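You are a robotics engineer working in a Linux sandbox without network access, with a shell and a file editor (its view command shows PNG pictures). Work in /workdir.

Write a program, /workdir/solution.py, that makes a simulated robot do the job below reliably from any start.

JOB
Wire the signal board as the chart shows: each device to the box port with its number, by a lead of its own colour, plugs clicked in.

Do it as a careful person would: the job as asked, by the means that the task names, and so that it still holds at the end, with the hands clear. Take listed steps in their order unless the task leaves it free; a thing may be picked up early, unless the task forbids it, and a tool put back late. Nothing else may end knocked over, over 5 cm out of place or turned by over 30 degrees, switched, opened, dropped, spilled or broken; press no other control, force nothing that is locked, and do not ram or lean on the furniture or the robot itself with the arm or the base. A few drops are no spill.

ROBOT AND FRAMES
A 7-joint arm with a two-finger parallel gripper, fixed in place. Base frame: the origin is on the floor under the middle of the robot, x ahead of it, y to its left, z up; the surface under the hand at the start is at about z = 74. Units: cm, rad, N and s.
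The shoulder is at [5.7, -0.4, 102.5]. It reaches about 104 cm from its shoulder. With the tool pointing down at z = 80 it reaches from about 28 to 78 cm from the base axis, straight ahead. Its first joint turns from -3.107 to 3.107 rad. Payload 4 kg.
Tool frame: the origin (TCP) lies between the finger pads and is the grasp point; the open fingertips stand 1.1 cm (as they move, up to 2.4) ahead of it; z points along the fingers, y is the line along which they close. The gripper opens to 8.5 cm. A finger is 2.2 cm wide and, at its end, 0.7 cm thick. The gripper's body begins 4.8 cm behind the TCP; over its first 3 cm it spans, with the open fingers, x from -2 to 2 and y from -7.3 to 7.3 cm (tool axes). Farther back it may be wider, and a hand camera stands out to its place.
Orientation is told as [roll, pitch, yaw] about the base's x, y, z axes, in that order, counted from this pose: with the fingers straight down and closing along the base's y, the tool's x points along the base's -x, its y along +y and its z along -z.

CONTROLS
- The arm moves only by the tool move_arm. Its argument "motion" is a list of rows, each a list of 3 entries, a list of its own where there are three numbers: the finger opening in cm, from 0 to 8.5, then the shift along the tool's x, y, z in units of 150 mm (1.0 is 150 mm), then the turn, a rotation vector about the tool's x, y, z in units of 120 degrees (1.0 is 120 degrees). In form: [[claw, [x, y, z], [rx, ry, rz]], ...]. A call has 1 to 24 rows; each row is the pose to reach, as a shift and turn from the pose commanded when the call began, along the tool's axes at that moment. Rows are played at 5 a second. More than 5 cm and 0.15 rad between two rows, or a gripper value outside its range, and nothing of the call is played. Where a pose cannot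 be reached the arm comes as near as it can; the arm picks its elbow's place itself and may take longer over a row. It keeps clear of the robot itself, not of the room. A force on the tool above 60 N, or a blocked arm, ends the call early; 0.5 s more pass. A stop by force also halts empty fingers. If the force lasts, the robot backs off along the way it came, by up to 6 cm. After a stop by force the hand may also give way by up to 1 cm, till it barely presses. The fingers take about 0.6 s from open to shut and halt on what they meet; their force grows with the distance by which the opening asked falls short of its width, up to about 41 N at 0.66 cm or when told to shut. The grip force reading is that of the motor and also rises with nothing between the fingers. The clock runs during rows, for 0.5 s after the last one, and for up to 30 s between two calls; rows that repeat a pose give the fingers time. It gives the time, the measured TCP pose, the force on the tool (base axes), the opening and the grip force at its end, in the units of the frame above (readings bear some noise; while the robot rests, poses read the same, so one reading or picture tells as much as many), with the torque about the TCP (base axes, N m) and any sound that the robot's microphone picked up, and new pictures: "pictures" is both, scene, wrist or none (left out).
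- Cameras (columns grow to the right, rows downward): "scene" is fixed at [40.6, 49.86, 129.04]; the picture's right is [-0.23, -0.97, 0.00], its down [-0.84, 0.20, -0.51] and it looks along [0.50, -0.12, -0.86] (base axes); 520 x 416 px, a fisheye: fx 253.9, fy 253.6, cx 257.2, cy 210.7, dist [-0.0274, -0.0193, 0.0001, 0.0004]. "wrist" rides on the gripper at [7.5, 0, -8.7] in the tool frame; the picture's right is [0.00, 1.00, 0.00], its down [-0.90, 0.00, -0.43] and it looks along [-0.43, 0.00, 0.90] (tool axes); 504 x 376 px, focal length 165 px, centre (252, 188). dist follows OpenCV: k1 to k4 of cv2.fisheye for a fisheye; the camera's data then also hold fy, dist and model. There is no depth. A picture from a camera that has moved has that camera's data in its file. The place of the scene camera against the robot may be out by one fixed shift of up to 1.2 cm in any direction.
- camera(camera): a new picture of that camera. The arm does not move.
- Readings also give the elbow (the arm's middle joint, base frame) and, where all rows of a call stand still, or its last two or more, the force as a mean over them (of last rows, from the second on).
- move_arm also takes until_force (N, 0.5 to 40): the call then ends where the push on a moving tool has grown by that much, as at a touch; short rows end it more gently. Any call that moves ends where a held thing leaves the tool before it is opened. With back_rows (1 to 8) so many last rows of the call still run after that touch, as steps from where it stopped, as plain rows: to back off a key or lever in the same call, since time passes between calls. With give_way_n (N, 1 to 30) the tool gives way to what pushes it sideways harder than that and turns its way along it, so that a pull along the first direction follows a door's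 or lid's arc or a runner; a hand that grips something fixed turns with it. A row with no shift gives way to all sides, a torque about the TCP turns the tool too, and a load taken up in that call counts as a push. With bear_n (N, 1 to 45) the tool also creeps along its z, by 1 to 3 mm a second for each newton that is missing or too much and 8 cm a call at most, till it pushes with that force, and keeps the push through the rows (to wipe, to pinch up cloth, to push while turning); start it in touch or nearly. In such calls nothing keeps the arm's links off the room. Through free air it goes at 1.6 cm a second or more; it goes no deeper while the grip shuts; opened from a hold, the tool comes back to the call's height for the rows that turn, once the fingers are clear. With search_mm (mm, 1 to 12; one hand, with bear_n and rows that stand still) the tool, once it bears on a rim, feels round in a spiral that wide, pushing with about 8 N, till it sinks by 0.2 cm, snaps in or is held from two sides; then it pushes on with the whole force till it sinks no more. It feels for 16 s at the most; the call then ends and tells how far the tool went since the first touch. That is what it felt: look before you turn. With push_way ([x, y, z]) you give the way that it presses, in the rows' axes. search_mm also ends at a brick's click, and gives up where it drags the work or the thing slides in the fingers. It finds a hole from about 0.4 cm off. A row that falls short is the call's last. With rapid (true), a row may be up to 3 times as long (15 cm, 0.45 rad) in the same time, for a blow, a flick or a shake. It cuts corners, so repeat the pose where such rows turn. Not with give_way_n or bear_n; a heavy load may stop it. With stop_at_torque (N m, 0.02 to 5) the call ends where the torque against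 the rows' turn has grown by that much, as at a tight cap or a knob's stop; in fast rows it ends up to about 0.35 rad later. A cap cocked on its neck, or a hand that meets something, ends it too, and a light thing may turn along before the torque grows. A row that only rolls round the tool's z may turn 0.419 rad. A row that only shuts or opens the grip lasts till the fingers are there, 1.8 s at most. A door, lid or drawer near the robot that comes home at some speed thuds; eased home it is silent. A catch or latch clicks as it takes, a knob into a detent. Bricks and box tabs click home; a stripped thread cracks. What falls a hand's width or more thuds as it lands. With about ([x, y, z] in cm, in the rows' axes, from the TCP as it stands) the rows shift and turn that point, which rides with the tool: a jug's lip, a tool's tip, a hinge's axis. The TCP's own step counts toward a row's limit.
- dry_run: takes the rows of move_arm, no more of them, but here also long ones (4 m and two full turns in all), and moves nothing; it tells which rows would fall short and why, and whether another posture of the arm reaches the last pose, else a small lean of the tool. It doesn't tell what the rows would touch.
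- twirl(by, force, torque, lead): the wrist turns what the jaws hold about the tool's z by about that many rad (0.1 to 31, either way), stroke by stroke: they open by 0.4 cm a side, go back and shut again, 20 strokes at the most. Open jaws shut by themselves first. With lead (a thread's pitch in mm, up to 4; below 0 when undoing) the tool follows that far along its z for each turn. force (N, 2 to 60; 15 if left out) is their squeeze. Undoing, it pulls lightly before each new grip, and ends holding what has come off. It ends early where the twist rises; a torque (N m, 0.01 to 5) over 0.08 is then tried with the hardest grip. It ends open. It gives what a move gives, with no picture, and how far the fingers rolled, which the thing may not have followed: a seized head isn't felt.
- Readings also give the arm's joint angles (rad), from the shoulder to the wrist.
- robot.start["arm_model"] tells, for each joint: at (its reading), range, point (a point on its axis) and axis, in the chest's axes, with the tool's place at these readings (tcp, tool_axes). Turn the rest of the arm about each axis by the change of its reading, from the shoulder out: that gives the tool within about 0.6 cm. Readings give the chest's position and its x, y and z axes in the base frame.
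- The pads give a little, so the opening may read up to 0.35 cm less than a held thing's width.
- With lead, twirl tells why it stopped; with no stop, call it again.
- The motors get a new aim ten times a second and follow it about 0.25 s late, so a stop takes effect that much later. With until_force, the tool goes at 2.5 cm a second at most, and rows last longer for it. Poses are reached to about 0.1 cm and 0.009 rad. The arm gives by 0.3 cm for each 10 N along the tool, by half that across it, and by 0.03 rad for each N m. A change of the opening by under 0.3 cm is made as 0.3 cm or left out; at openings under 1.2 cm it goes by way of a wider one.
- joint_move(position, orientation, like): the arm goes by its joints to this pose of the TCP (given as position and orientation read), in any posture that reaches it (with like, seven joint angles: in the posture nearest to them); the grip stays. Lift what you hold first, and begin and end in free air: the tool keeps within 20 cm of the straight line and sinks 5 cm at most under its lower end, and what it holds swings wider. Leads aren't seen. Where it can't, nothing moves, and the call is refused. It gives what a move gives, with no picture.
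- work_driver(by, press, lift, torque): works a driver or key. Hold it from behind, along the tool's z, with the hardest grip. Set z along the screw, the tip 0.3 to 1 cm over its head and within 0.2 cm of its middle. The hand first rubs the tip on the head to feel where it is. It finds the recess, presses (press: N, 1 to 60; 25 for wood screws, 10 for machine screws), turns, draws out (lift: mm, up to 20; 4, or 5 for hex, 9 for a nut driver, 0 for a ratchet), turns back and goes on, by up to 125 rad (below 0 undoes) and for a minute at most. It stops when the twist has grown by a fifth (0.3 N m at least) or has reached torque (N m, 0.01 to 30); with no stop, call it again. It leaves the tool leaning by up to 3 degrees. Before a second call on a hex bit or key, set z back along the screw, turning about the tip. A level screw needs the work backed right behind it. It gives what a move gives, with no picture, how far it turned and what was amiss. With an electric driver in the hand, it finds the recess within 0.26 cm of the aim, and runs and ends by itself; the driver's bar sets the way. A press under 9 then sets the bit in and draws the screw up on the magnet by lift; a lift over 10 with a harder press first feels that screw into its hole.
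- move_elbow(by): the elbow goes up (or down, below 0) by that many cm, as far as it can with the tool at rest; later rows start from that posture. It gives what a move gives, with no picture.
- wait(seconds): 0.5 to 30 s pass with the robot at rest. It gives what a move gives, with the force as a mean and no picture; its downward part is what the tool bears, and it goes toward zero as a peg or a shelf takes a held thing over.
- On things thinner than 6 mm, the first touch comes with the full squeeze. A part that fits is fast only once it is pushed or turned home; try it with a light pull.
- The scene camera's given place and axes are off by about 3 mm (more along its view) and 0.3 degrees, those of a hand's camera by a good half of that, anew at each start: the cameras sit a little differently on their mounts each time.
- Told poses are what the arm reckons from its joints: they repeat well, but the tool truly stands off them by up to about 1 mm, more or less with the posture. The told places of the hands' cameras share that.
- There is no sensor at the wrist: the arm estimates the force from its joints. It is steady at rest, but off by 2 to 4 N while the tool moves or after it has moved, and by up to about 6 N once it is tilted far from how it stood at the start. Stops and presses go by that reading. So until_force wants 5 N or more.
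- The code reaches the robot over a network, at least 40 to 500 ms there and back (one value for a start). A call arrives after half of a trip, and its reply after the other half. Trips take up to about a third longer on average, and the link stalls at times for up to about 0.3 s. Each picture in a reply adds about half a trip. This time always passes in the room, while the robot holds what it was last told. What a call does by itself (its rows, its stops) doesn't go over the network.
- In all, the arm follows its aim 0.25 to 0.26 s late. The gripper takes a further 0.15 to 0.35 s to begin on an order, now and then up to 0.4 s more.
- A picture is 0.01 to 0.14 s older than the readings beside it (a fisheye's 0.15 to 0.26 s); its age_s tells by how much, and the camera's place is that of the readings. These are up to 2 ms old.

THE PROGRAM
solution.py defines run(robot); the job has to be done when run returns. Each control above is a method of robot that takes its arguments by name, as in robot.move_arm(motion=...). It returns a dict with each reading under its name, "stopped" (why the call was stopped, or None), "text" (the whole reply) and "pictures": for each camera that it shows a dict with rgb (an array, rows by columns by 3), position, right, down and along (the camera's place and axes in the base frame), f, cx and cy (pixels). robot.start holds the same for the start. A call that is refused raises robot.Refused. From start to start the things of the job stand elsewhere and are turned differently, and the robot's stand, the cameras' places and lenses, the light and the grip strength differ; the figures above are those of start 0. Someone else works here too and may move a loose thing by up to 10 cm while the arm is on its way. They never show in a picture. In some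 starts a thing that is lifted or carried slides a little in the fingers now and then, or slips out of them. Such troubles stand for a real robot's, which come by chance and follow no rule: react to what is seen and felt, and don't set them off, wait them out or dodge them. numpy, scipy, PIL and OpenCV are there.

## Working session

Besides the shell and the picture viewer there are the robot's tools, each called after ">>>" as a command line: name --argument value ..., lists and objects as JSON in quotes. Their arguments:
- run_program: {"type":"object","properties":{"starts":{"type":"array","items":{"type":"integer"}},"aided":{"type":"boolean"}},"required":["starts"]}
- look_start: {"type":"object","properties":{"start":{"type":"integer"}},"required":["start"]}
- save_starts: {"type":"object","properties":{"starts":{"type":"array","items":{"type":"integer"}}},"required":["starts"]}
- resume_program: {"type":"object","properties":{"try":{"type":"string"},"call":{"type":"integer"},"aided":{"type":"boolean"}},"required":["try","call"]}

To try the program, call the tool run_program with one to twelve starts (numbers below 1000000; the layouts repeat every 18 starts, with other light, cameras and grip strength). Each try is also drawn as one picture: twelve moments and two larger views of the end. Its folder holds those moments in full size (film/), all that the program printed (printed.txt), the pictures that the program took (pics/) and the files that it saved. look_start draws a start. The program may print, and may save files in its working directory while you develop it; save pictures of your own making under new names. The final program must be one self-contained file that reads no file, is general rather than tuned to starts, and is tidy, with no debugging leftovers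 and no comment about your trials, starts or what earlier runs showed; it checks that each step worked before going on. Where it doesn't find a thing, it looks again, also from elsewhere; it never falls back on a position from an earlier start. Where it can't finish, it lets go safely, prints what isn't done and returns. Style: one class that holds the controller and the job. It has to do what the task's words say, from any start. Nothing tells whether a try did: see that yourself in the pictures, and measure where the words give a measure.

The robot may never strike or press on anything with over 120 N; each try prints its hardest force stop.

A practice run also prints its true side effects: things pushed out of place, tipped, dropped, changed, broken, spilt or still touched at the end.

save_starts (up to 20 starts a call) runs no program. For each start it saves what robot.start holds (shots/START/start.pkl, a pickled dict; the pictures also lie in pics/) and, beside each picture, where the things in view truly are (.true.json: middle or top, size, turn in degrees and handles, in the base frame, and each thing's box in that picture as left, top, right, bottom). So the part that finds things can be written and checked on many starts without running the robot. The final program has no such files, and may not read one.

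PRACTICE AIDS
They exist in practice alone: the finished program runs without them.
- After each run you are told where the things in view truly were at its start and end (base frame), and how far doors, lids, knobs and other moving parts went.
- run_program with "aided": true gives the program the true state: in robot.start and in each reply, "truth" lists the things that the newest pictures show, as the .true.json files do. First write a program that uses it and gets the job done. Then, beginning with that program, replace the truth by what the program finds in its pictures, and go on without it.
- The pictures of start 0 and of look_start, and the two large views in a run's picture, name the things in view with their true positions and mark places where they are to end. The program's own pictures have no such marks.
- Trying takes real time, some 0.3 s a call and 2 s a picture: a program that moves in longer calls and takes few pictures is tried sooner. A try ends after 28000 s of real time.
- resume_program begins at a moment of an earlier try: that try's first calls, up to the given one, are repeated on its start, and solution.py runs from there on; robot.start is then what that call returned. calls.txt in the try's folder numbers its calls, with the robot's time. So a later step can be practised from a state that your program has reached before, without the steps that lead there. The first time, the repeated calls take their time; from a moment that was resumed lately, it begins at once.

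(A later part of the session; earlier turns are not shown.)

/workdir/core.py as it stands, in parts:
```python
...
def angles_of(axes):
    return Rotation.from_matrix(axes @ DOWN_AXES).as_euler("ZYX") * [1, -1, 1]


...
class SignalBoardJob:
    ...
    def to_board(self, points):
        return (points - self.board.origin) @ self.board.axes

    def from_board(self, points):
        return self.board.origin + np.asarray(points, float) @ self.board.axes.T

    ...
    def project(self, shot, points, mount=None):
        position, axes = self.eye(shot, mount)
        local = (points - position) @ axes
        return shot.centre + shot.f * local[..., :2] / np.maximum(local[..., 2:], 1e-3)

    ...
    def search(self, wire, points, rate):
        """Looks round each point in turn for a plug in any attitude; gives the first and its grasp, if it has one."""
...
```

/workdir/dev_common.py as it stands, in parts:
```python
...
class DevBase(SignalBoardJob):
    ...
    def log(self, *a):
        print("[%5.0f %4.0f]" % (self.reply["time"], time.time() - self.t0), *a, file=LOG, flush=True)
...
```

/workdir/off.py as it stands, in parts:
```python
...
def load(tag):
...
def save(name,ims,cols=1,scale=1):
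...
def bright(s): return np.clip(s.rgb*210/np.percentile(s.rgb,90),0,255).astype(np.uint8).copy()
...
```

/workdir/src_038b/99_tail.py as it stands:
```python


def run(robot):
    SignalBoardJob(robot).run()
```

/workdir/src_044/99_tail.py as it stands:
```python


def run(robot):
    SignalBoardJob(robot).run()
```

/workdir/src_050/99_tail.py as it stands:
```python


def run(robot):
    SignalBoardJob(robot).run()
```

View /workdir/v/s.png

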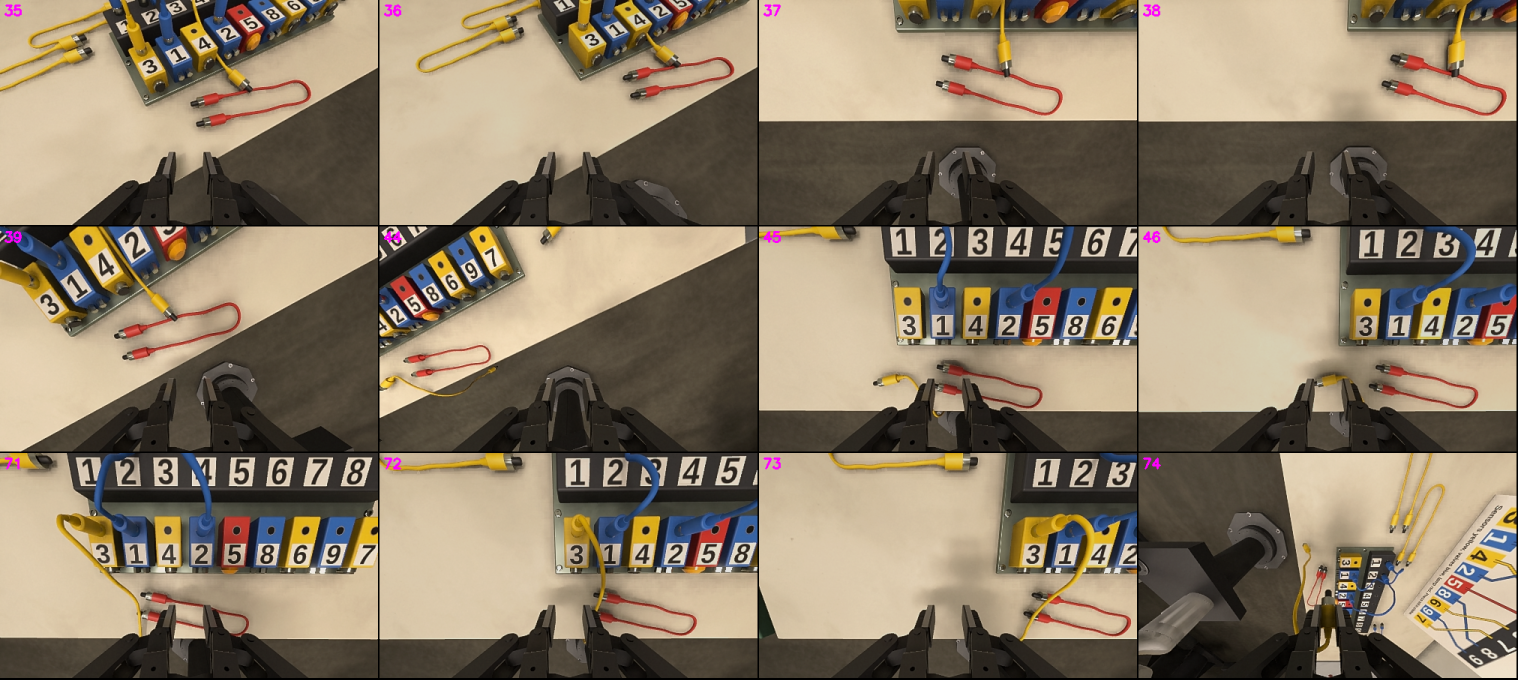

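```bash
cd /workdir && grep "HANGS\|insertion ('device', 0)" runs/060_start69/log.txt | sed -n 3,24p | cut -c1-120; cat > t_h.py <<'E'
import sys,re
from off import *
j,shots,_=load(sys.argv[1]); ims=[]
for l in open(sorted(glob.glob('runs/*'+sys.argv[1]))[-1]+'/log.txt'):
    a=re.search(r"HANGS (\S+) \[(.*?)\] \[(.*?)\] #(\d+)",l)
    if a and a[4] in sys.argv[2:]:
        s=shots[int(a[4])]; e=np.array([float(x) for x in a[3].split()])-[0,0,0]; d=np.array([float(x) for x in a[2].split()]+[0])
        im=bright(s)
        for p,c in ((e,(0,255,0)),(e+d,(255,0,255))):
            cv2.circle(im,tuple(int(x) for x in j.project(s,j.from_board(p))),9,c,1)
        P=[np.round(j.to_board(np.array(t['centre'])),1) for t in s.truth if 'plug' in t['name'] and t['centre'][2]>75.5 and abs(t['centre'][2]-79.6)>0.15]
        print(a[4],'exp',e,'seen',e+d,'true',P,'hand',j.to_board(s.tcp),np.degrees(angles_of(s.tool)))
        ims.append(im)
save('s',ims,3)
E
python3 t_h.py 060_start69 32 53 74 95 116 152
```

```text
[  444  451] insertion ('device', 0) 150.0 1.54 #28
[  471  475] insertion ('device', 0) 150.0 1.51 #31
[  483  494] HANGS 0.85 [0.25 1.25] [-10.82  17.8    2.5 ] #32
[  592  633] insertion ('device', 0) 150.0 1.54 #43
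[  646  697] insertion ('device', 0) 145.0 1.42 #52
[  659  718] HANGS 0.45 [-6.25  0.  ] [-10.82  11.8    2.5 ] #53
[  781  882] insertion ('device', 0) 150.0 1.54 #73
[  798  896] insertion ('device', 0) 150.0 1.5 #73
[  807  912] HANGS 0.55 [3.75 4.  ] [-8.12 15.8   2.5 ] #74
[  922 1048] insertion ('device', 0) 150.0 1.54 #94
[  938 1063] insertion ('device', 0) 150.0 1.5 #94
[  948 1077] HANGS 0.53 [3.  2.5] [-7.32  8.8   2.5 ] #95
[ 1052 1175] insertion ('device', 0) 150.0 1.54 #115
[ 1066 1186] insertion ('device', 0) 150.0 1.52 #115
[ 1075 1197] HANGS 0.77 [ 2.25 -1.5 ] [-7.32  3.8   2.5 ] #116
[ 1187 1316] insertion ('device', 0) 150.0 1.54 #130
[ 1204 1328] insertion ('device', 0) 150.0 1.57 #130
[ 1213 1338] HANGS 0.56 [3. 4.] [-7.32 15.8   2.5 ] #131
[ 1323 1446] insertion ('device', 0) 150.0 1.54 #151
[ 1339 1461] insertion ('device', 0) 155.0 1.5 #151
[ 1349 1473] HANGS 0.58 [3. 4.] [-7.32 15.8   2.5 ] #152
[ 1460 1576] insertion ('device', 0) 150.0 1.54 #172
32 exp [-10.82  17.8    2.5 ] seen [-10.57  19.05   2.5 ] true [] hand [-12.81  25.29  26.54] [ 89.82 -14.32  -0.11]
53 exp [-10.82  11.8    2.5 ] seen [-17.07  11.8    2.5 ] true [] hand [-10.81  19.23  26.45] [ 89.93 -17.82  -0.11]
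74 exp [-8.12 15.8   2.5 ] seen [-4.37 19.8   2.5 ] true [] hand [-8.07 23.3  26.56] [ 89.99 -14.44   0.  ]
95 exp [-7.32  8.8   2.5 ] seen [-4.32 11.3   2.5 ] true [] hand [-7.21 16.37 26.45] [ 90.27 -14.78   0.4 ]
116 exp [-7.32  3.8   2.5 ] seen [-5.07  2.3   2.5 ] true [] hand [-7.39 11.23 26.5 ] [ 89.99 -14.21  -0.  ]
152 exp [-7.32 15.8   2.5 ] seen [-4.32 19.8   2.5 ] true [] hand [-7.37 23.29 26.55] [ 90.1  -13.98  -0.  ]
```

View /workdir/v/s.png

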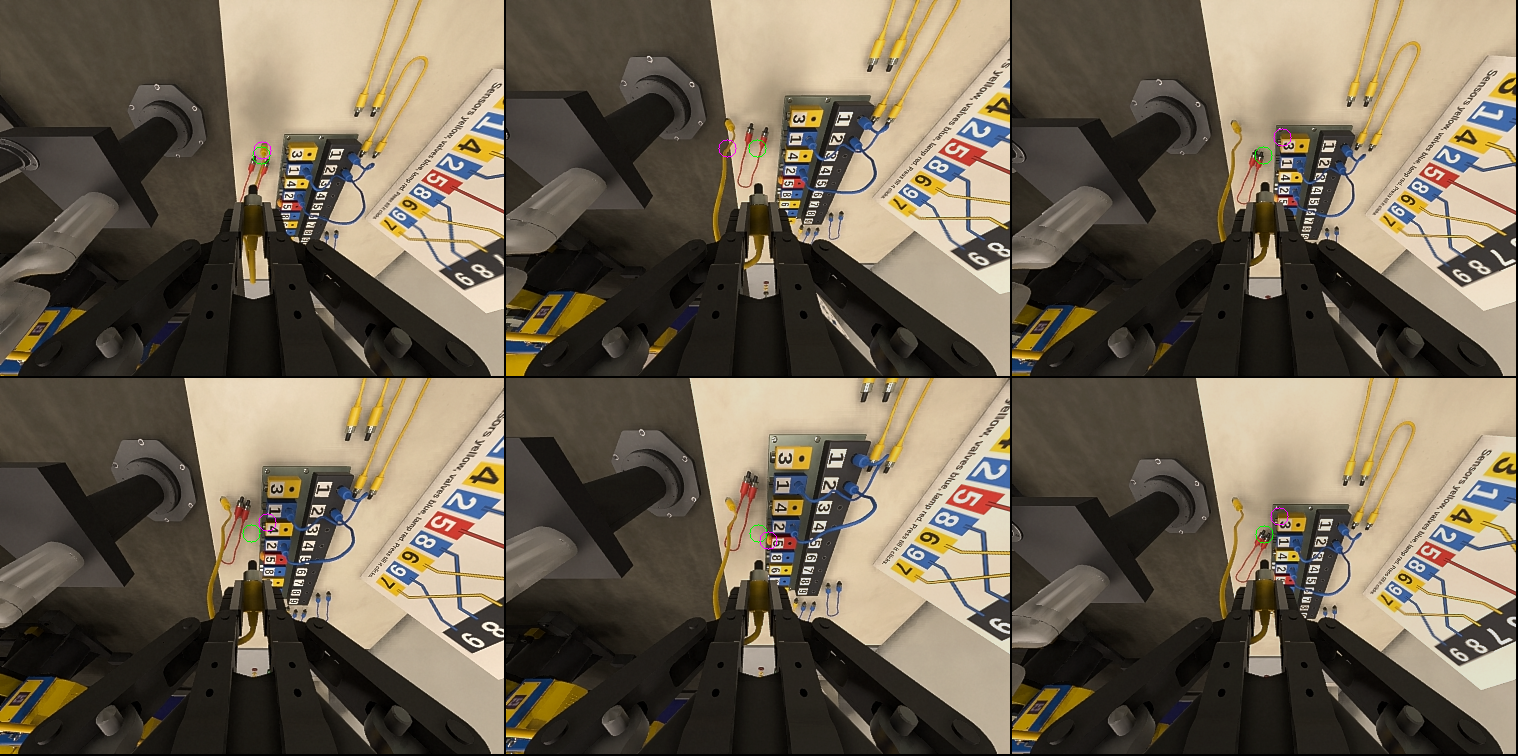

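```bash
cd /workdir; ls; wc -l src/*; cat build.sh
```

```text
__pycache__
bn.py
build.sh
core.py
d_a.py
d_b.py
d_c.py
d_g.py
d_l.py
d_p.py
d_q.py
d_r.py
d_s.py
d_survey.py
d_t.py
d_u.py
d_v.py
d_w.py
d_x.py
d_z.py
dev_common.py
e1.py
e2.py
e3.py
e4.py
ed.py
fails.py
fall.py
geo.py
hv.py
lg.sh
lib.py
ls_land.py
mk.sh
mkq.sh
mkr.py
mkw.sh
off.py
pics
runs
sc.py
sheet.py
shots
shots.py
sm.py
sock.py
solution.py
src
src_036
src_038b
src_044
src_050
start0
t_cal.py
t_chk.py
t_chk2.py
t_chk3.py
t_e.py
t_g.py
t_h.py
t_ins.py
t_ins2.py
t_land.py
t_m.py
t_plug.py
t_reach.py
t_set.py
t_smoke.py
t_surv.py
v
view.py
zs.py
   196 src/00_head.py
   182 src/10_kin.py
   180 src/20_motion.py
    59 src/30_pictures.py
   170 src/40_board.py
   200 src/50_plugs.py
   326 src/60_grasp.py
   309 src/70_insert.py
   334 src/80_job.py
     4 src/99_tail.py
  1960 total
#!/bin/bash
# build.sh            -> final solution.py ; build.sh dev_file -> dev solution.py
cd /workdir
cat $(ls src/*.py | grep -v 99_) > core.py
if [ -z "$1" ]; then
python3 - <<'P'
import re
s = open('core.py').read() + open('src/99_tail.py').read()
s = s.replace('    def trace(self, *words):\n        pass\n\n', '')
s = re.sub(r'^ *self\.trace\(.*\n', '', s, flags=re.M)
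assert 'trace' not in s
open('solution.py', 'w').write(s)
P
else cat core.py dev_common.py "$1" > solution.py; fi
python3 -m py_compile solution.py
```

```bash
cd /workdir; cat src/00_head* src/10_kin* src/20_motion*
```

```text
"""Wires the signal board: each device to the box port with its number.

Lengths are in cm, angles in rad, forces in N.  The board's frame has its origin
in the socket of the middle device, u towards the box, v to the left and w up.
"""
from types import SimpleNamespace as Record

import cv2
import numpy as np
from scipy.ndimage import map_coordinates
from scipy.optimize import least_squares, linear_sum_assignment
from scipy.spatial.transform import Rotation

UP = np.array([0.0, 0.0, 1.0])
DOWN_AXES = np.diag([1.0, -1.0, -1.0])      # fingers down, camera on the far side
TOLD_AXES = np.diag([-1.0, 1.0, -1.0])      # the pose that orientations are told from

# The board, in its own frame.
SLOTS = 9
PITCH = 4.2
BOARD_HEIGHT = 4.0
PORT_U = 9.1
PORT_LABEL_U = 5.9
DEVICE_LABEL_U = -2.8
LABEL_SIZE = 2.7
DEVICE_SPAN = (-4.35, 1.6, 1.6)             # from u, to u, half width
BOX_SPAN = (4.25, 10.85, 19.0)
PLATE_SPAN = (-5.9, 11.2, 20.3)

# The chart, which leans back on its stand.
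CHART_SIZE = (42.0, 29.7)
CHART_LEAN = np.radians(30)
CHART_TILES = (3.85, 9.5, 19.6)             # from, to along its slope, half width

# A plug along its axis, from the middle of its coloured barrel.
PLUG_RADIUS = 0.8
TIP = 3.1
PIN_LENGTH = 1.0
TAIL = -2.25
BARREL = ((-1.15, 0.8), (1.15, 0.8))        # both rims of each part: place, radius
BOOT = ((TAIL, 0.3), (-1.15, 0.55))
NUT = ((1.15, 0.78), (2.1, 0.78))
PIN = ((2.1, 0.41), (TIP, 0.41))
CABLE = ((-4.0, 0.27), (TAIL, 0.27))
CABLE_PINCHED = 0.38                        # the opening that is read with a cable in the grip
HANGING_LENGTH = 24.0                       # from the hand down to the other plug of a lifted lead
COLOURS = ("yellow", "blue", "red")

# The hand, in the tool frame.
FINGER_END = 2.4
FINGER_HALF_WIDTH = 1.1
BITE = 0.62                                 # how far the fingers reach below a lying plug's axis
GRIP_PLACE = -0.1                           # where along the plug the pads pinch it
USUAL_HOLD = Record(centre=np.array([-0.4, 0.0, 1.85]), way=np.array([np.sin(0.7), 0.0, np.cos(0.7)]))
PADS = 32
# Ways to pinch a plug: the lean of the fingers against it, whether the camera is over its tail, and a cost.
STEEP = ((50, 0, 0.0), (54, 0, 0.1), (46, 0, 0.3), (42, 0, 0.6), (58, 0, 0.3), (62, 0, 0.6))
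SHALLOW = ((-24, 1, 0.0), (-30, 1, 0.4), (-37, 1, 1.0), (50, 0, 2.0), (44, 0, 2.0), (38, 0, 2.2))
ROUGH = tuple((lean, flip, abs(lean) / 115) for lean in (0, -25, 25, 45, 55) for flip in (0, 1))
# Pushes on a plug: the radius of the circle that rocks it, and the force.
PUSHES = ((0, 9), (0, 17), (0, 19), (0.22, 19), (0, 19), (0.32, 20), (0, 20), (0.42, 22), (0, 24), (0.3, 26))
# Rounds of feeling for a socket: from where cables are first swept aside, the number of spots, and the force.
PROBES = ((None, 11, 6), (None, 21, 11), ((2.6, 0, 0), 9, 6), ((0, -2.6, 0), 9, 11), ((-2.6, 0, 0), 21, 6))
READY = 2.9                                 # opening that fits between the plugs of a pair


class Trouble(Exception):
    """A step did not work out; the message says which."""


def unit(v):
    v = np.asarray(v, float)
    return v / np.maximum(np.linalg.norm(v, axis=-1, keepdims=True), 1e-9)


def length(v):
    return np.linalg.norm(v, axis=-1)


def wrap(angle):
    return (angle + np.pi) % (2 * np.pi) - np.pi


def level(heading):
    """The level unit vector with this heading."""
    return np.stack([np.cos(heading), np.sin(heading), np.zeros_like(heading)], -1)


def heading_of(v):
    return np.arctan2(v[..., 1], v[..., 0])


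def grid(*choices):
    """All combinations of the choices, one array for each."""
    return [a.ravel() for a in np.meshgrid(*choices, indexing="ij")]


def ramp(x, low, high):
    return np.clip((x - low) / (high - low), 0.0, 1.0)


def turn(vector):
    return Rotation.from_rotvec(vector).as_matrix()


def turn_between(start, end):
    """The rotation vector, in base axes, that takes one set of axes to another."""
    return Rotation.from_matrix(end @ np.swapaxes(start, -1, -2)).as_rotvec()


def attitude(angles):
    """Tool axes from [heading of the camera's side, lean of the fingers towards it, roll]."""
    angles = np.asarray(angles, float) * [1, -1, 1]
    flat = Rotation.from_euler("ZYX", angles.reshape(-1, 3)).as_matrix() @ DOWN_AXES
    return flat.reshape(angles.shape[:-1] + (3, 3))


def angles_of(axes):
    return Rotation.from_matrix(axes @ DOWN_AXES).as_euler("ZYX") * [1, -1, 1]


def axes_from(z, x):
    """Tool axes with this z, and x as near to the given one as it can be."""
    z = unit(z)
    x = unit(x - z * np.dot(x, z))
    return np.column_stack([x, np.cross(z, x), z])


def segment_distance(points, a, b):
    share = np.clip((points - a) @ (b - a) / max(np.dot(b - a, b - a), 1e-9), 0, 1)
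    return length(points - a - share[..., None] * (b - a))


def box_distance(points, low, high):
    out = np.maximum(np.asarray(low) - points, points - np.asarray(high))
    return length(np.maximum(out, 0)) + np.minimum(out.max(-1), 0)


def sample(image, pixels):
    """Interpolated values of an image at an array of (column, row) positions."""
    flat = np.asarray(pixels, np.float32).reshape(-1, 2)
    count = len(flat)
    flat = np.concatenate([flat, np.zeros((1024 - count % 1024, 2), np.float32)]).reshape(-1, 1024, 2)
    values = cv2.remap(image, flat, None, cv2.INTER_LINEAR, borderMode=cv2.BORDER_CONSTANT)
    return values.reshape((-1,) + image.shape[2:])[:count].reshape(pixels.shape[:-1] + image.shape[2:])


def correlate(image, pattern, floor):
    """Normalised correlation that stays near zero where the image varies by less than the floor."""
    pattern = (pattern - pattern.mean()) / (pattern.std() * pattern.size)
    window = np.full(pattern.shape, 1 / pattern.size, np.float32)
    mean, square = (cv2.matchTemplate(i, window, cv2.TM_CCORR) for i in (image, image * image))
    spread = np.sqrt(np.maximum(square - mean * mean, 0) + floor ** 2)
    return cv2.matchTemplate(image, pattern.astype(np.float32), cv2.TM_CCORR) / spread


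def peak(score):
    """Row and column of the highest value, to a fraction (None at the border), and that value."""
    row, column = np.unravel_index(np.argmax(score), score.shape)
    top = score[row, column]
    if not (0 < row < score.shape[0] - 1 and 0 < column < score.shape[1] - 1):
        return None, top
    before = np.array([score[row - 1, column], score[row, column - 1]])
    after = np.array([score[row + 1, column], score[row, column + 1]])
    return np.array([row, column]) + (after - before) / (2 * (2 * top - before - after) + 1e-9), top


class SignalBoardJob:
    """The arm's controller and the wiring job."""

    def __init__(self, robot):
        self.robot = robot
        self.board = None
        self.chart = None
        self.table = 74.0
        self.edge = -np.inf
        self.white = np.ones(3, np.float32)
        self.wires = []
        self.sweep = 1
        self.seated = set()
        self.loose = []
        self.stale = []
        self.misses = []
        self.bad_bearings = []
        self.strained = {}
        self.held = None
        self.ground = self.clutter = None
        self.thicket = Record(sockets=set(), depth=None)
        self.clicked = self.popped = False
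        self.idle = 0.0
        self.note(robot.start)
        self.aim = (self.position, self.axes)
        self.opening = min(8.5, robot.start["grip_width"])
        self.read_arm_model(robot.start)
        self.read_camera_mount(robot.start["pictures"]["wrist"])

    # ------------------------------------------------------------ kinematics

    def read_arm_model(self, start):
        model = start["arm_model"]
        chest, origin = np.array(start["chest axes"]).T, np.array(start["chest position"])
        axis = unit(model["axis"]) @ chest.T
        cross = np.array([np.cross(np.eye(3), a) for a in axis])
        low, high = np.array(model["range"]).T
        self.arm = Record(
            zero=np.array(model["at"]), low=low, high=high, axis=axis,
            cross=cross, cross2=cross @ cross,
            point=np.array(model["point"]) @ chest.T + origin,
            tcp=chest @ model["tcp"] + origin, axes=chest @ np.array(model["tool_axes"]).T)

    def forward(self, joints):
        """TCP, tool axes, joint points and joint axes for each row of joint angles."""
        arm, count = self.arm, len(joints)
        change = joints - arm.zero
        steps = (np.eye(3) + np.sin(change)[..., None, None] * arm.cross
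                 + (1 - np.cos(change))[..., None, None] * arm.cross2)
        rotation, shift = np.tile(np.eye(3), (count, 1, 1)), np.zeros((count, 3))
        points, axes = np.zeros((count, 7, 3)), np.zeros((count, 7, 3))
        for i in range(7):
            points[:, i] = rotation @ arm.point[i] + shift
            axes[:, i] = rotation @ arm.axis[i]
            rotation = rotation @ steps[:, i]
            shift = points[:, i] - rotation @ arm.point[i]
        return rotation @ arm.tcp + shift, rotation @ arm.axes, points, axes

    def approach_joints(self, joints, positions, axes, rounds, margin=0.02, relax=0.0):
        """Least-motion steps towards the poses, as the arm makes them; gives joints and misses."""
        low, high = self.arm.low + margin, self.arm.high - margin
        for done in range(rounds + 1):
            tcp, tool, points, joint_axes = self.forward(joints)
            error = np.hstack([(positions - tcp) / 30, turn_between(tool, axes)])
            miss = length(error)
            if done == rounds:
                return joints, miss
            error *= np.minimum(1, 0.4 / np.maximum(miss, 1e-9))[:, None]
            swing = np.cross(joint_axes, tcp[:, None] - points) / 30
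            jacobian = np.concatenate([swing, joint_axes], 2).transpose(0, 2, 1)
            wish = np.zeros_like(joints)
            if done < rounds - 4:
                wish[:, 2] = -relax * joints[:, 2]
            free = np.ones_like(joints)
            for _ in range(2):
                usable = jacobian * free[:, None]
                rest = error - (usable @ wish[..., None])[..., 0]
                gram = usable @ usable.transpose(0, 2, 1) + 1e-3 * np.eye(6)
                step = wish * free + (usable.transpose(0, 2, 1) @ np.linalg.solve(gram, rest[..., None]))[..., 0]
                blocked = ((joints + step < low) | (joints + step > high)) & (free > 0)
                if not blocked.any():
                    break
                free[blocked] = 0
            joints = np.clip(joints + step, low, high)

    def postures(self, positions, axes):
        """Elbow-up joint angles for each pose, and how awkward they are (inf: out of reach)."""
        away = positions - self.arm.point[0]
        azimuth = np.arctan2(away[:, 1], away[:, 0])
        seeds = np.tile([0.0, 0.7, 0.0, 1.3, 0.0, 1.1, 0.0], (len(positions), 1))
        seeds[:, 0] = azimuth
        seeds[:, 6] = np.clip(wrap(angles_of(axes)[:, 0] - azimuth), -2.6, 2.6)
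        joints, miss = self.approach_joints(seeds, positions, axes, 26, margin=0.06, relax=0.3)
        return joints, np.where(miss < 0.003, self.awkwardness(joints), np.inf)

    def awkwardness(self, joints):
        """Grows near joint limits, with a straight wrist or elbow, and with the elbow aside."""
        room = np.minimum(joints - self.arm.low, self.arm.high - joints)
        return (ramp(room, 0.4, 0.0).sum(-1) + 2 * ramp(np.abs(joints[..., 5]), 0.45, 0.1)
                + 1.5 * ramp(joints[..., 3], 0.55, 0.15) + 0.5 * joints[..., 2] ** 2)

    @staticmethod
    def is_flipped(joints):
        """Whether the shoulder or the wrist is turned over and bent the other way."""
        return (np.abs(joints[..., 2]) > 1.7) | (joints[..., 5] < 0) & (np.abs(joints[..., 4]) > np.pi / 2)

    def follow(self, joints, positions, axes):
        """Joint angles along paths (path, step, ...) and whether the arm can keep to each."""
        joints = np.array(np.broadcast_to(joints, (len(positions), 7)))
        track, sound = [], np.ones(len(positions), bool)
        for step in range(positions.shape[1]):
            after, miss = self.approach_joints(joints, positions[:, step], axes[:, step], 3)
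            sound &= (miss < 0.006) & (np.abs(after - joints).max(1) < 0.9)
            track.append(after)
            joints = after
        return np.stack(track, 1), sound

    # ------------------------------------------------------------- clearance

    @staticmethod
    def hand_balls(opening):
        """Balls (x, y, z, radius) that fill the hand; the first PADS of them are the finger pads."""
        half, pads, rest = opening / 2, [], []
        end = FINGER_END - 1.3 * (opening / 8.5) ** 3
        for side in (-1, 1):
            for x in (-0.8, 0.0, 0.8):
                for z, radius in ((0.33, 0.35), (1.1, 0.42), (2.0, 0.46), (3.0, 0.5)):
                    pads.append((x * (1.1 - radius) / 0.8, side * (half + radius), end - z, radius))
            pads += [(x, side * (half + y), end, 0) for x in (-FINGER_HALF_WIDTH, FINGER_HALF_WIDTH) for y in (0, 0.6)]
            knuckle = 5.3 + 0.17 * half
            for x in (-0.6, 0.6):
                rest.append((x, side * (half + 0.7), end - 4.5, 0.8))
                for share in (0.0, 0.33, 0.67, 1.0):
                    y = half + 2.3 + share * (knuckle - half - 2.3)
                    rest.append((x, side * y, end - 5.1 - 4.4 * share, 0.85))
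            rest += [(x, side * (0.5 * half + 0.8), z, 0.8) for x in (-1.1, 1.1) for z in (-4.0, -5.8)]
            rest += [(0, side * 2.4, -8.8, 2.1), (0, side * 0.8, -7.0, 2.0)]
            rest += [(-4.6, side * 0.8, z, 1.35) for z in (-10.1, -12.0)]
            rest += [(6.9, side * y, -16.0, 1.8) for y in (1.0, 3.0)]
        rest += [(0, 0, z, 3.9) for z in (-13.0, -16.5, -20.0, -24.0)]
        rest += [(1.6, 0, -1.5, 1.3), (0, 0, -30.0, 5.2), (8.7, 0, -10.5, 1.95), (5.5, 0, -12.2, 1.0)]
        return np.array(pads + rest)

    def hand_at(self, positions, axes, opening, with_plug=True):
        balls = self.hand_balls(opening)
        if self.held is not None and with_plug:
            balls = np.vstack([balls] + [[*(self.held.centre + s * self.held.way), 0.5] for s in (1.5, TIP - 0.5)])
        return positions[..., None, :] + balls[:, :3] @ np.swapaxes(axes, -1, -2), balls[:, 3]

    def to_board(self, points):
        return (points - self.board.origin) @ self.board.axes

    def from_board(self, points):
        return self.board.origin + np.asarray(points, float) @ self.board.axes.T

    def fixture_gap(self, points):
        """Distance to the board, the plugs in it, the chart and the benches next door."""
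        if self.board is None:
            return points[..., 2] - self.table - 10
        local = self.to_board(points)
        gap = np.maximum(64 - np.abs(local[..., 1]), local[..., 2] - 12)
        row = (DEVICE_SPAN[0], DEVICE_SPAN[1], PITCH * (SLOTS - 1) / 2 + DEVICE_SPAN[2])
        fittings = (DEVICE_SPAN[0] - 1.4, DEVICE_SPAN[0], row[2])
        for (near, far, half), top in ((row, 0), (BOX_SPAN, 0), (fittings, -0.7), (PLATE_SPAN, -3.4)):
            gap = np.minimum(gap, box_distance(local, (near, -half, -9), (far, half, top)))
        for socket in self.seated:
            u, v, _ = self.socket_local(socket)
            aside = np.hypot(local[..., 0] - u, local[..., 1] - v)
            for top, radius in ((2.6, PLUG_RADIUS), (3.9, 0.4)):
                gap = np.minimum(gap, np.hypot(aside, np.maximum(local[..., 2] - top, 0)) - radius)
        if self.chart is not None:
            on_chart = (points - self.chart.origin) @ self.chart.axes
            gap = np.minimum(gap, box_distance(on_chart, self.chart.low, self.chart.high))
        return gap

    def arm_gap(self, joints):
        """Least distance of the forearm from the table and the fixtures."""
        points = self.forward(joints.reshape(-1, 7))[2]
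        shares = np.linspace(0, 1, 4)[:, None]
        forearm = points[:, None, 3] * (1 - shares) + points[:, None, 5] * shares
        gap = np.minimum(self.fixture_gap(forearm), forearm[..., 2] - self.table - 4)
        return (gap.min(1) - 5.5).reshape(joints.shape[:-1])

    def tangle(self, points, radii):
        """How deep balls reach into the space that the plugged leads take up."""
        if not self.seated:
            return np.zeros(points.shape[:-1])
        corner = np.array([-12.0, -38.0, -5.0])
        if self.thicket.sockets != self.seated:
            cells = corner + np.moveaxis(np.indices((39, 77, 31)), 0, -1)
            depth = np.full(cells.shape[:-1], -9.0)
            for centre, reach in self.arches():
                depth = np.maximum(depth, reach - length(cells - centre))
            self.thicket = Record(sockets=set(self.seated), depth=depth)
        cells = np.moveaxis(self.to_board(points) - corner, -1, 0)
        return np.maximum(radii + map_coordinates(self.thicket.depth, cells, order=1, cval=-9.0), 0)

    def arches(self):
        """Balls, in the board's frame, along the courses that plugged leads take: upright or fallen towards the finished side."""
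        for wire in self.wires:
            ends = [self.socket_local(socket) for socket in (wire.device, wire.port) if socket in self.seated]
            for end in ends:
                yield end + 5.5 * UP, 1.5
            if len(ends) == 2:
                span = ends[1] - ends[0]
                aside = unit(self.sweep * unit(np.cross(UP, span)) + [0.35, 0, 0])
                for lean, angle in zip(*grid([0.1, 0.8, 1.5], np.linspace(0.15, np.pi - 0.15, 11))):
                    rise = np.sin(angle)
                    foot = ends[0] + span * (1 - np.cos(angle)) / 2 + (3.5 + 2.5 * np.sqrt(rise)) * UP
                    yield foot + 9.5 * rise ** 2 * (np.cos(lean) * UP + np.sin(lean) * aside), 0.6 + 1.8 * rise ** 2

    # ---------------------------------------------------------------- motion

    def note(self, reply):
        self.reply = reply
        self.clicked |= "snap" in str(reply.get("heard"))
        self.popped |= "pop" in str(reply.get("heard"))
        self.position = np.array(reply["position"], float)
        self.axes = Rotation.from_euler("xyz", reply["orientation"]).as_matrix() @ TOLD_AXES
        self.joints = np.array(reply["joint angles"], float)

    def play(self, poses, opening=None, **options):
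        """Plays poses as rows; False where the arm was stopped or fell short."""
        if opening is not None:
            self.opening = opening
        for first in range(0, len(poses), 24):
            position, axes = self.aim
            chunk = poses[first:first + 24]
            rows = [[float(self.opening), (axes.T @ (p - position) / 15).tolist(),
                     (axes.T @ turn_between(axes, a) / np.radians(120)).tolist()] for p, a in chunk]
            try:
                self.note(self.robot.move_arm(motion=rows, **options))
            except self.robot.Refused as refusal:
                raise Trouble("a move was refused: %s" % refusal) from None
            if self.reply["stopped"] or "out of reach" in self.reply["text"]:
                self.aim = (self.position, self.axes)
                return False
            self.aim = chunk[-1]
        return True

    def line(self, position, axes=None, step=3.0, start=None):
        """Poses along a straight line from the commanded pose."""
        from_position, from_axes = self.aim if start is None else start
        vector = np.zeros(3) if axes is None else turn_between(from_axes, axes)
        count = int(max(1, np.ceil(length(position - from_position) / step), np.ceil(length(vector) / 0.13)))
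        return [(from_position + (position - from_position) * k / count, turn(vector * k / count) @ from_axes)
                for k in range(1, count + 1)]

    def glide(self, position, axes=None, step=3.0, rest=0, **options):
        poses = self.line(position, axes, step)
        return self.play(poses + poses[-1:] * rest, **options)

    def grip(self, opening):
        self.play([self.aim] * 3, opening=opening)
        return self.reply["grip_width"]

    def station(self, position, axes):
        """A pose as [x, y, z, heading, lean, roll], its heading unwound as the last joint needs it."""
        angles = angles_of(axes)
        away = position - self.arm.point[0]
        azimuth = np.arctan2(away[1], away[0])
        angles[0] = azimuth + wrap(angles[0] - azimuth)
        return np.concatenate([position, angles])

    def here(self):
        station = self.station(*self.aim)
        azimuth = np.arctan2(station[1] - self.arm.point[0, 1], station[0] - self.arm.point[0, 0])
        station[3] += 2 * np.pi * np.round((azimuth + self.joints[6] - station[3]) / (2 * np.pi))
        return station

    @staticmethod
    def spread(stations, count=None, step=4.5):
        """Evenly timed stations along a chain of them, at the speed that rows allow."""
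        stations = np.array(stations)
        legs = np.diff(stations, axis=0)
        rows = np.maximum(length(legs[:, :3]) / step, (length(legs[:, 3:5]) + np.abs(legs[:, 5])) / 0.14) + 1e-6
        if count is None:
            rows = np.ceil(rows - 1e-3) + 1e-6
            count = max(1, int(rows.sum()))
        clock = np.concatenate([[0], np.cumsum(rows)])
        times = np.linspace(0, clock[-1], count + 1)[1:]
        return np.column_stack([np.interp(times, clock, column) for column in stations.T]), clock[-1]

    def rate_routes(self, chains, joints, count=28):
        """Cost of each chain of stations (inf: not possible) and the joint angles at its end."""
        spread = [self.spread(chain, count) for chain in chains]
        stations = np.array([s for s, _ in spread])
        axes = attitude(stations[..., 3:])
        track, sound = self.follow(joints, stations[..., :3], axes)
        cost = np.full(len(chains), np.inf)
        if sound.any():
            points, radii = self.hand_at(stations[sound, :, :3], axes[sound], min(self.opening, READY))
            gap = (np.minimum(self.fixture_gap(points), points[..., 2] - self.table - 0.5) - radii).min(2)
            allowed = np.minimum(1.5, np.minimum(gap[:, :1], gap[:, -1:]) - 0.3)
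            clear = (gap > np.maximum(allowed, 0)).all(1) & (self.arm_gap(track[sound]) > 1).all(1)
            rows = np.array([r for _, r in spread])[sound]
            brush = self.tangle(points, radii).max(2).mean(1) * rows
            awkward = self.awkwardness(track[sound])
            flips = 60 * self.is_flipped(track[sound, -1]) + 12 * ramp(np.abs(track[sound, :, 5]).min(1), 0.3, 0.1)
            cost[sound] = np.where(clear, rows + 8 * brush + 4 * awkward.max(1) + 6 * awkward[:, -1] + flips, np.inf)
        return cost, track[:, -1]

    def raised(self, station, height, pull, upright):
        """The station at that height, drawn towards the robot and stood more upright."""
        out = station.copy()
        out[2] = max(station[2], self.table + height)
        out[:2] -= pull * unit(station[:2] - self.arm.point[0, :2])
        out[4:] *= 1 - upright
        return out

    def eased(self, station, amount):
        """The station with the hand's body leaning towards the robot, the more the farther off it is."""
        away = station[:2] - self.arm.point[0, :2]
        angle = heading_of(away) - station[3]
        return station + amount * ramp(length(away), 45, 62) * np.array([0, 0, 0, 0, np.cos(angle), np.sin(angle)])

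    def routes(self, start, goal):
        """Chains of stations that lead from start to goal, directly or over the top."""
        chains = [[start, goal]]
        for height in (12, 20, 28):
            for pull in (0, 10, 20):
                for upright in (0, 1):
                    ends = [self.raised(s, height, pull * ramp(length(s[:2]), 40, 60), upright) for s in (start, goal)]
                    chains.append([start, ends[0], ends[1], goal])
                    chains.append([start, (ends[0] + ends[1]) / 2, goal])
        return chains

    def play_stations(self, chain, rest=0, step=3.5):
        """Plays a chain of stations; with a plug in hand, smoothed so that its lead does not swing."""
        if self.held is None:
            parts = [self.spread(chain)[0]]
        else:
            stations = np.vstack([chain[0], self.spread(chain, step=step)[0]])
            cuts = np.linspace(0, len(stations) - 1, int(np.ceil((len(stations) - 1) / 19)) + 1).astype(int)
            parts = [sum(stations[np.clip(np.arange(a + 1, b + 5) - lag, a, b)] for lag in range(5)) / 5
                     for a, b in zip(cuts, cuts[1:])]
        parts[-1] = np.vstack([parts[-1]] + [parts[-1][-1:]] * rest)
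        return all(self.play(list(zip(part[:, :3], attitude(part[:, 3:])))) for part in parts)

    def swing(self, position, axes, joints):
        """A joint move in free air to a pose in the given posture."""
        orientation = Rotation.from_matrix(axes @ TOLD_AXES).as_euler("xyz")
        try:
            self.note(self.robot.joint_move(position=position.tolist(), orientation=orientation.tolist(),
                                            like=joints.tolist()))
        except self.robot.Refused:
            return False
        self.aim = (self.position, self.axes)
        return not self.reply["stopped"]

    def raise_elbow(self):
        try:
            self.note(self.robot.move_elbow(by=30))
        except self.robot.Refused:
            return
        self.aim = (self.position, self.axes)

    def take_route(self, plan, rest=1, step=3.5):
        """Plays the best of the chains that plan(here) offers; False if none is possible."""
        if self.held is None and self.is_flipped(self.joints):
            self.take_ready_posture()
        for attempt in range(2):
            chains, extra = plan(self.here())
            cost, ends = self.rate_routes(chains, self.joints)
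            best = int(np.argmin(cost + extra))
            drifted = attempt == 0 and abs(self.joints[2]) > 0.5 and abs(ends[best, 2]) > 0.8
            if np.isfinite(cost[best]) and not drifted:
                if self.play_stations(chains[best], rest, step):
                    self.aim = (self.position, self.axes)
                    return True
                if self.reply["stopped"]:
                    raise Trouble("the hand was stopped on its way: " + self.reply["stopped"])
            self.raise_elbow()
        return False

    def travel(self, position, axes, rest=1):
        """Moves the hand through free air to a pose; False if there is no way."""
        return self.take_route(lambda here: (self.routes(here, self.station(position, axes)), 0), rest)

    def take_ready_posture(self):
        """Brings the arm, from any posture, to the elbow-up one with the camera on the far side."""
        if self.position[2] < self.table + 28:
            self.glide(self.raised(self.here(), 30, 12 * ramp(length(self.position[:2]), 55, 80), 0)[:3])
        for position in (np.array([42.0, 0.5 * self.position[1], self.table + 32]), self.position + 4 * UP):
            for heading in (0.0, np.sign(self.joints[6]) * 1.5):
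                axes = attitude([heading, 0.2, 0])
                joints, awkward = self.postures(position[None], axes[None])
                if np.isfinite(awkward[0]) and self.swing(position, axes, joints[0]):
                    return
        self.raise_elbow()
```

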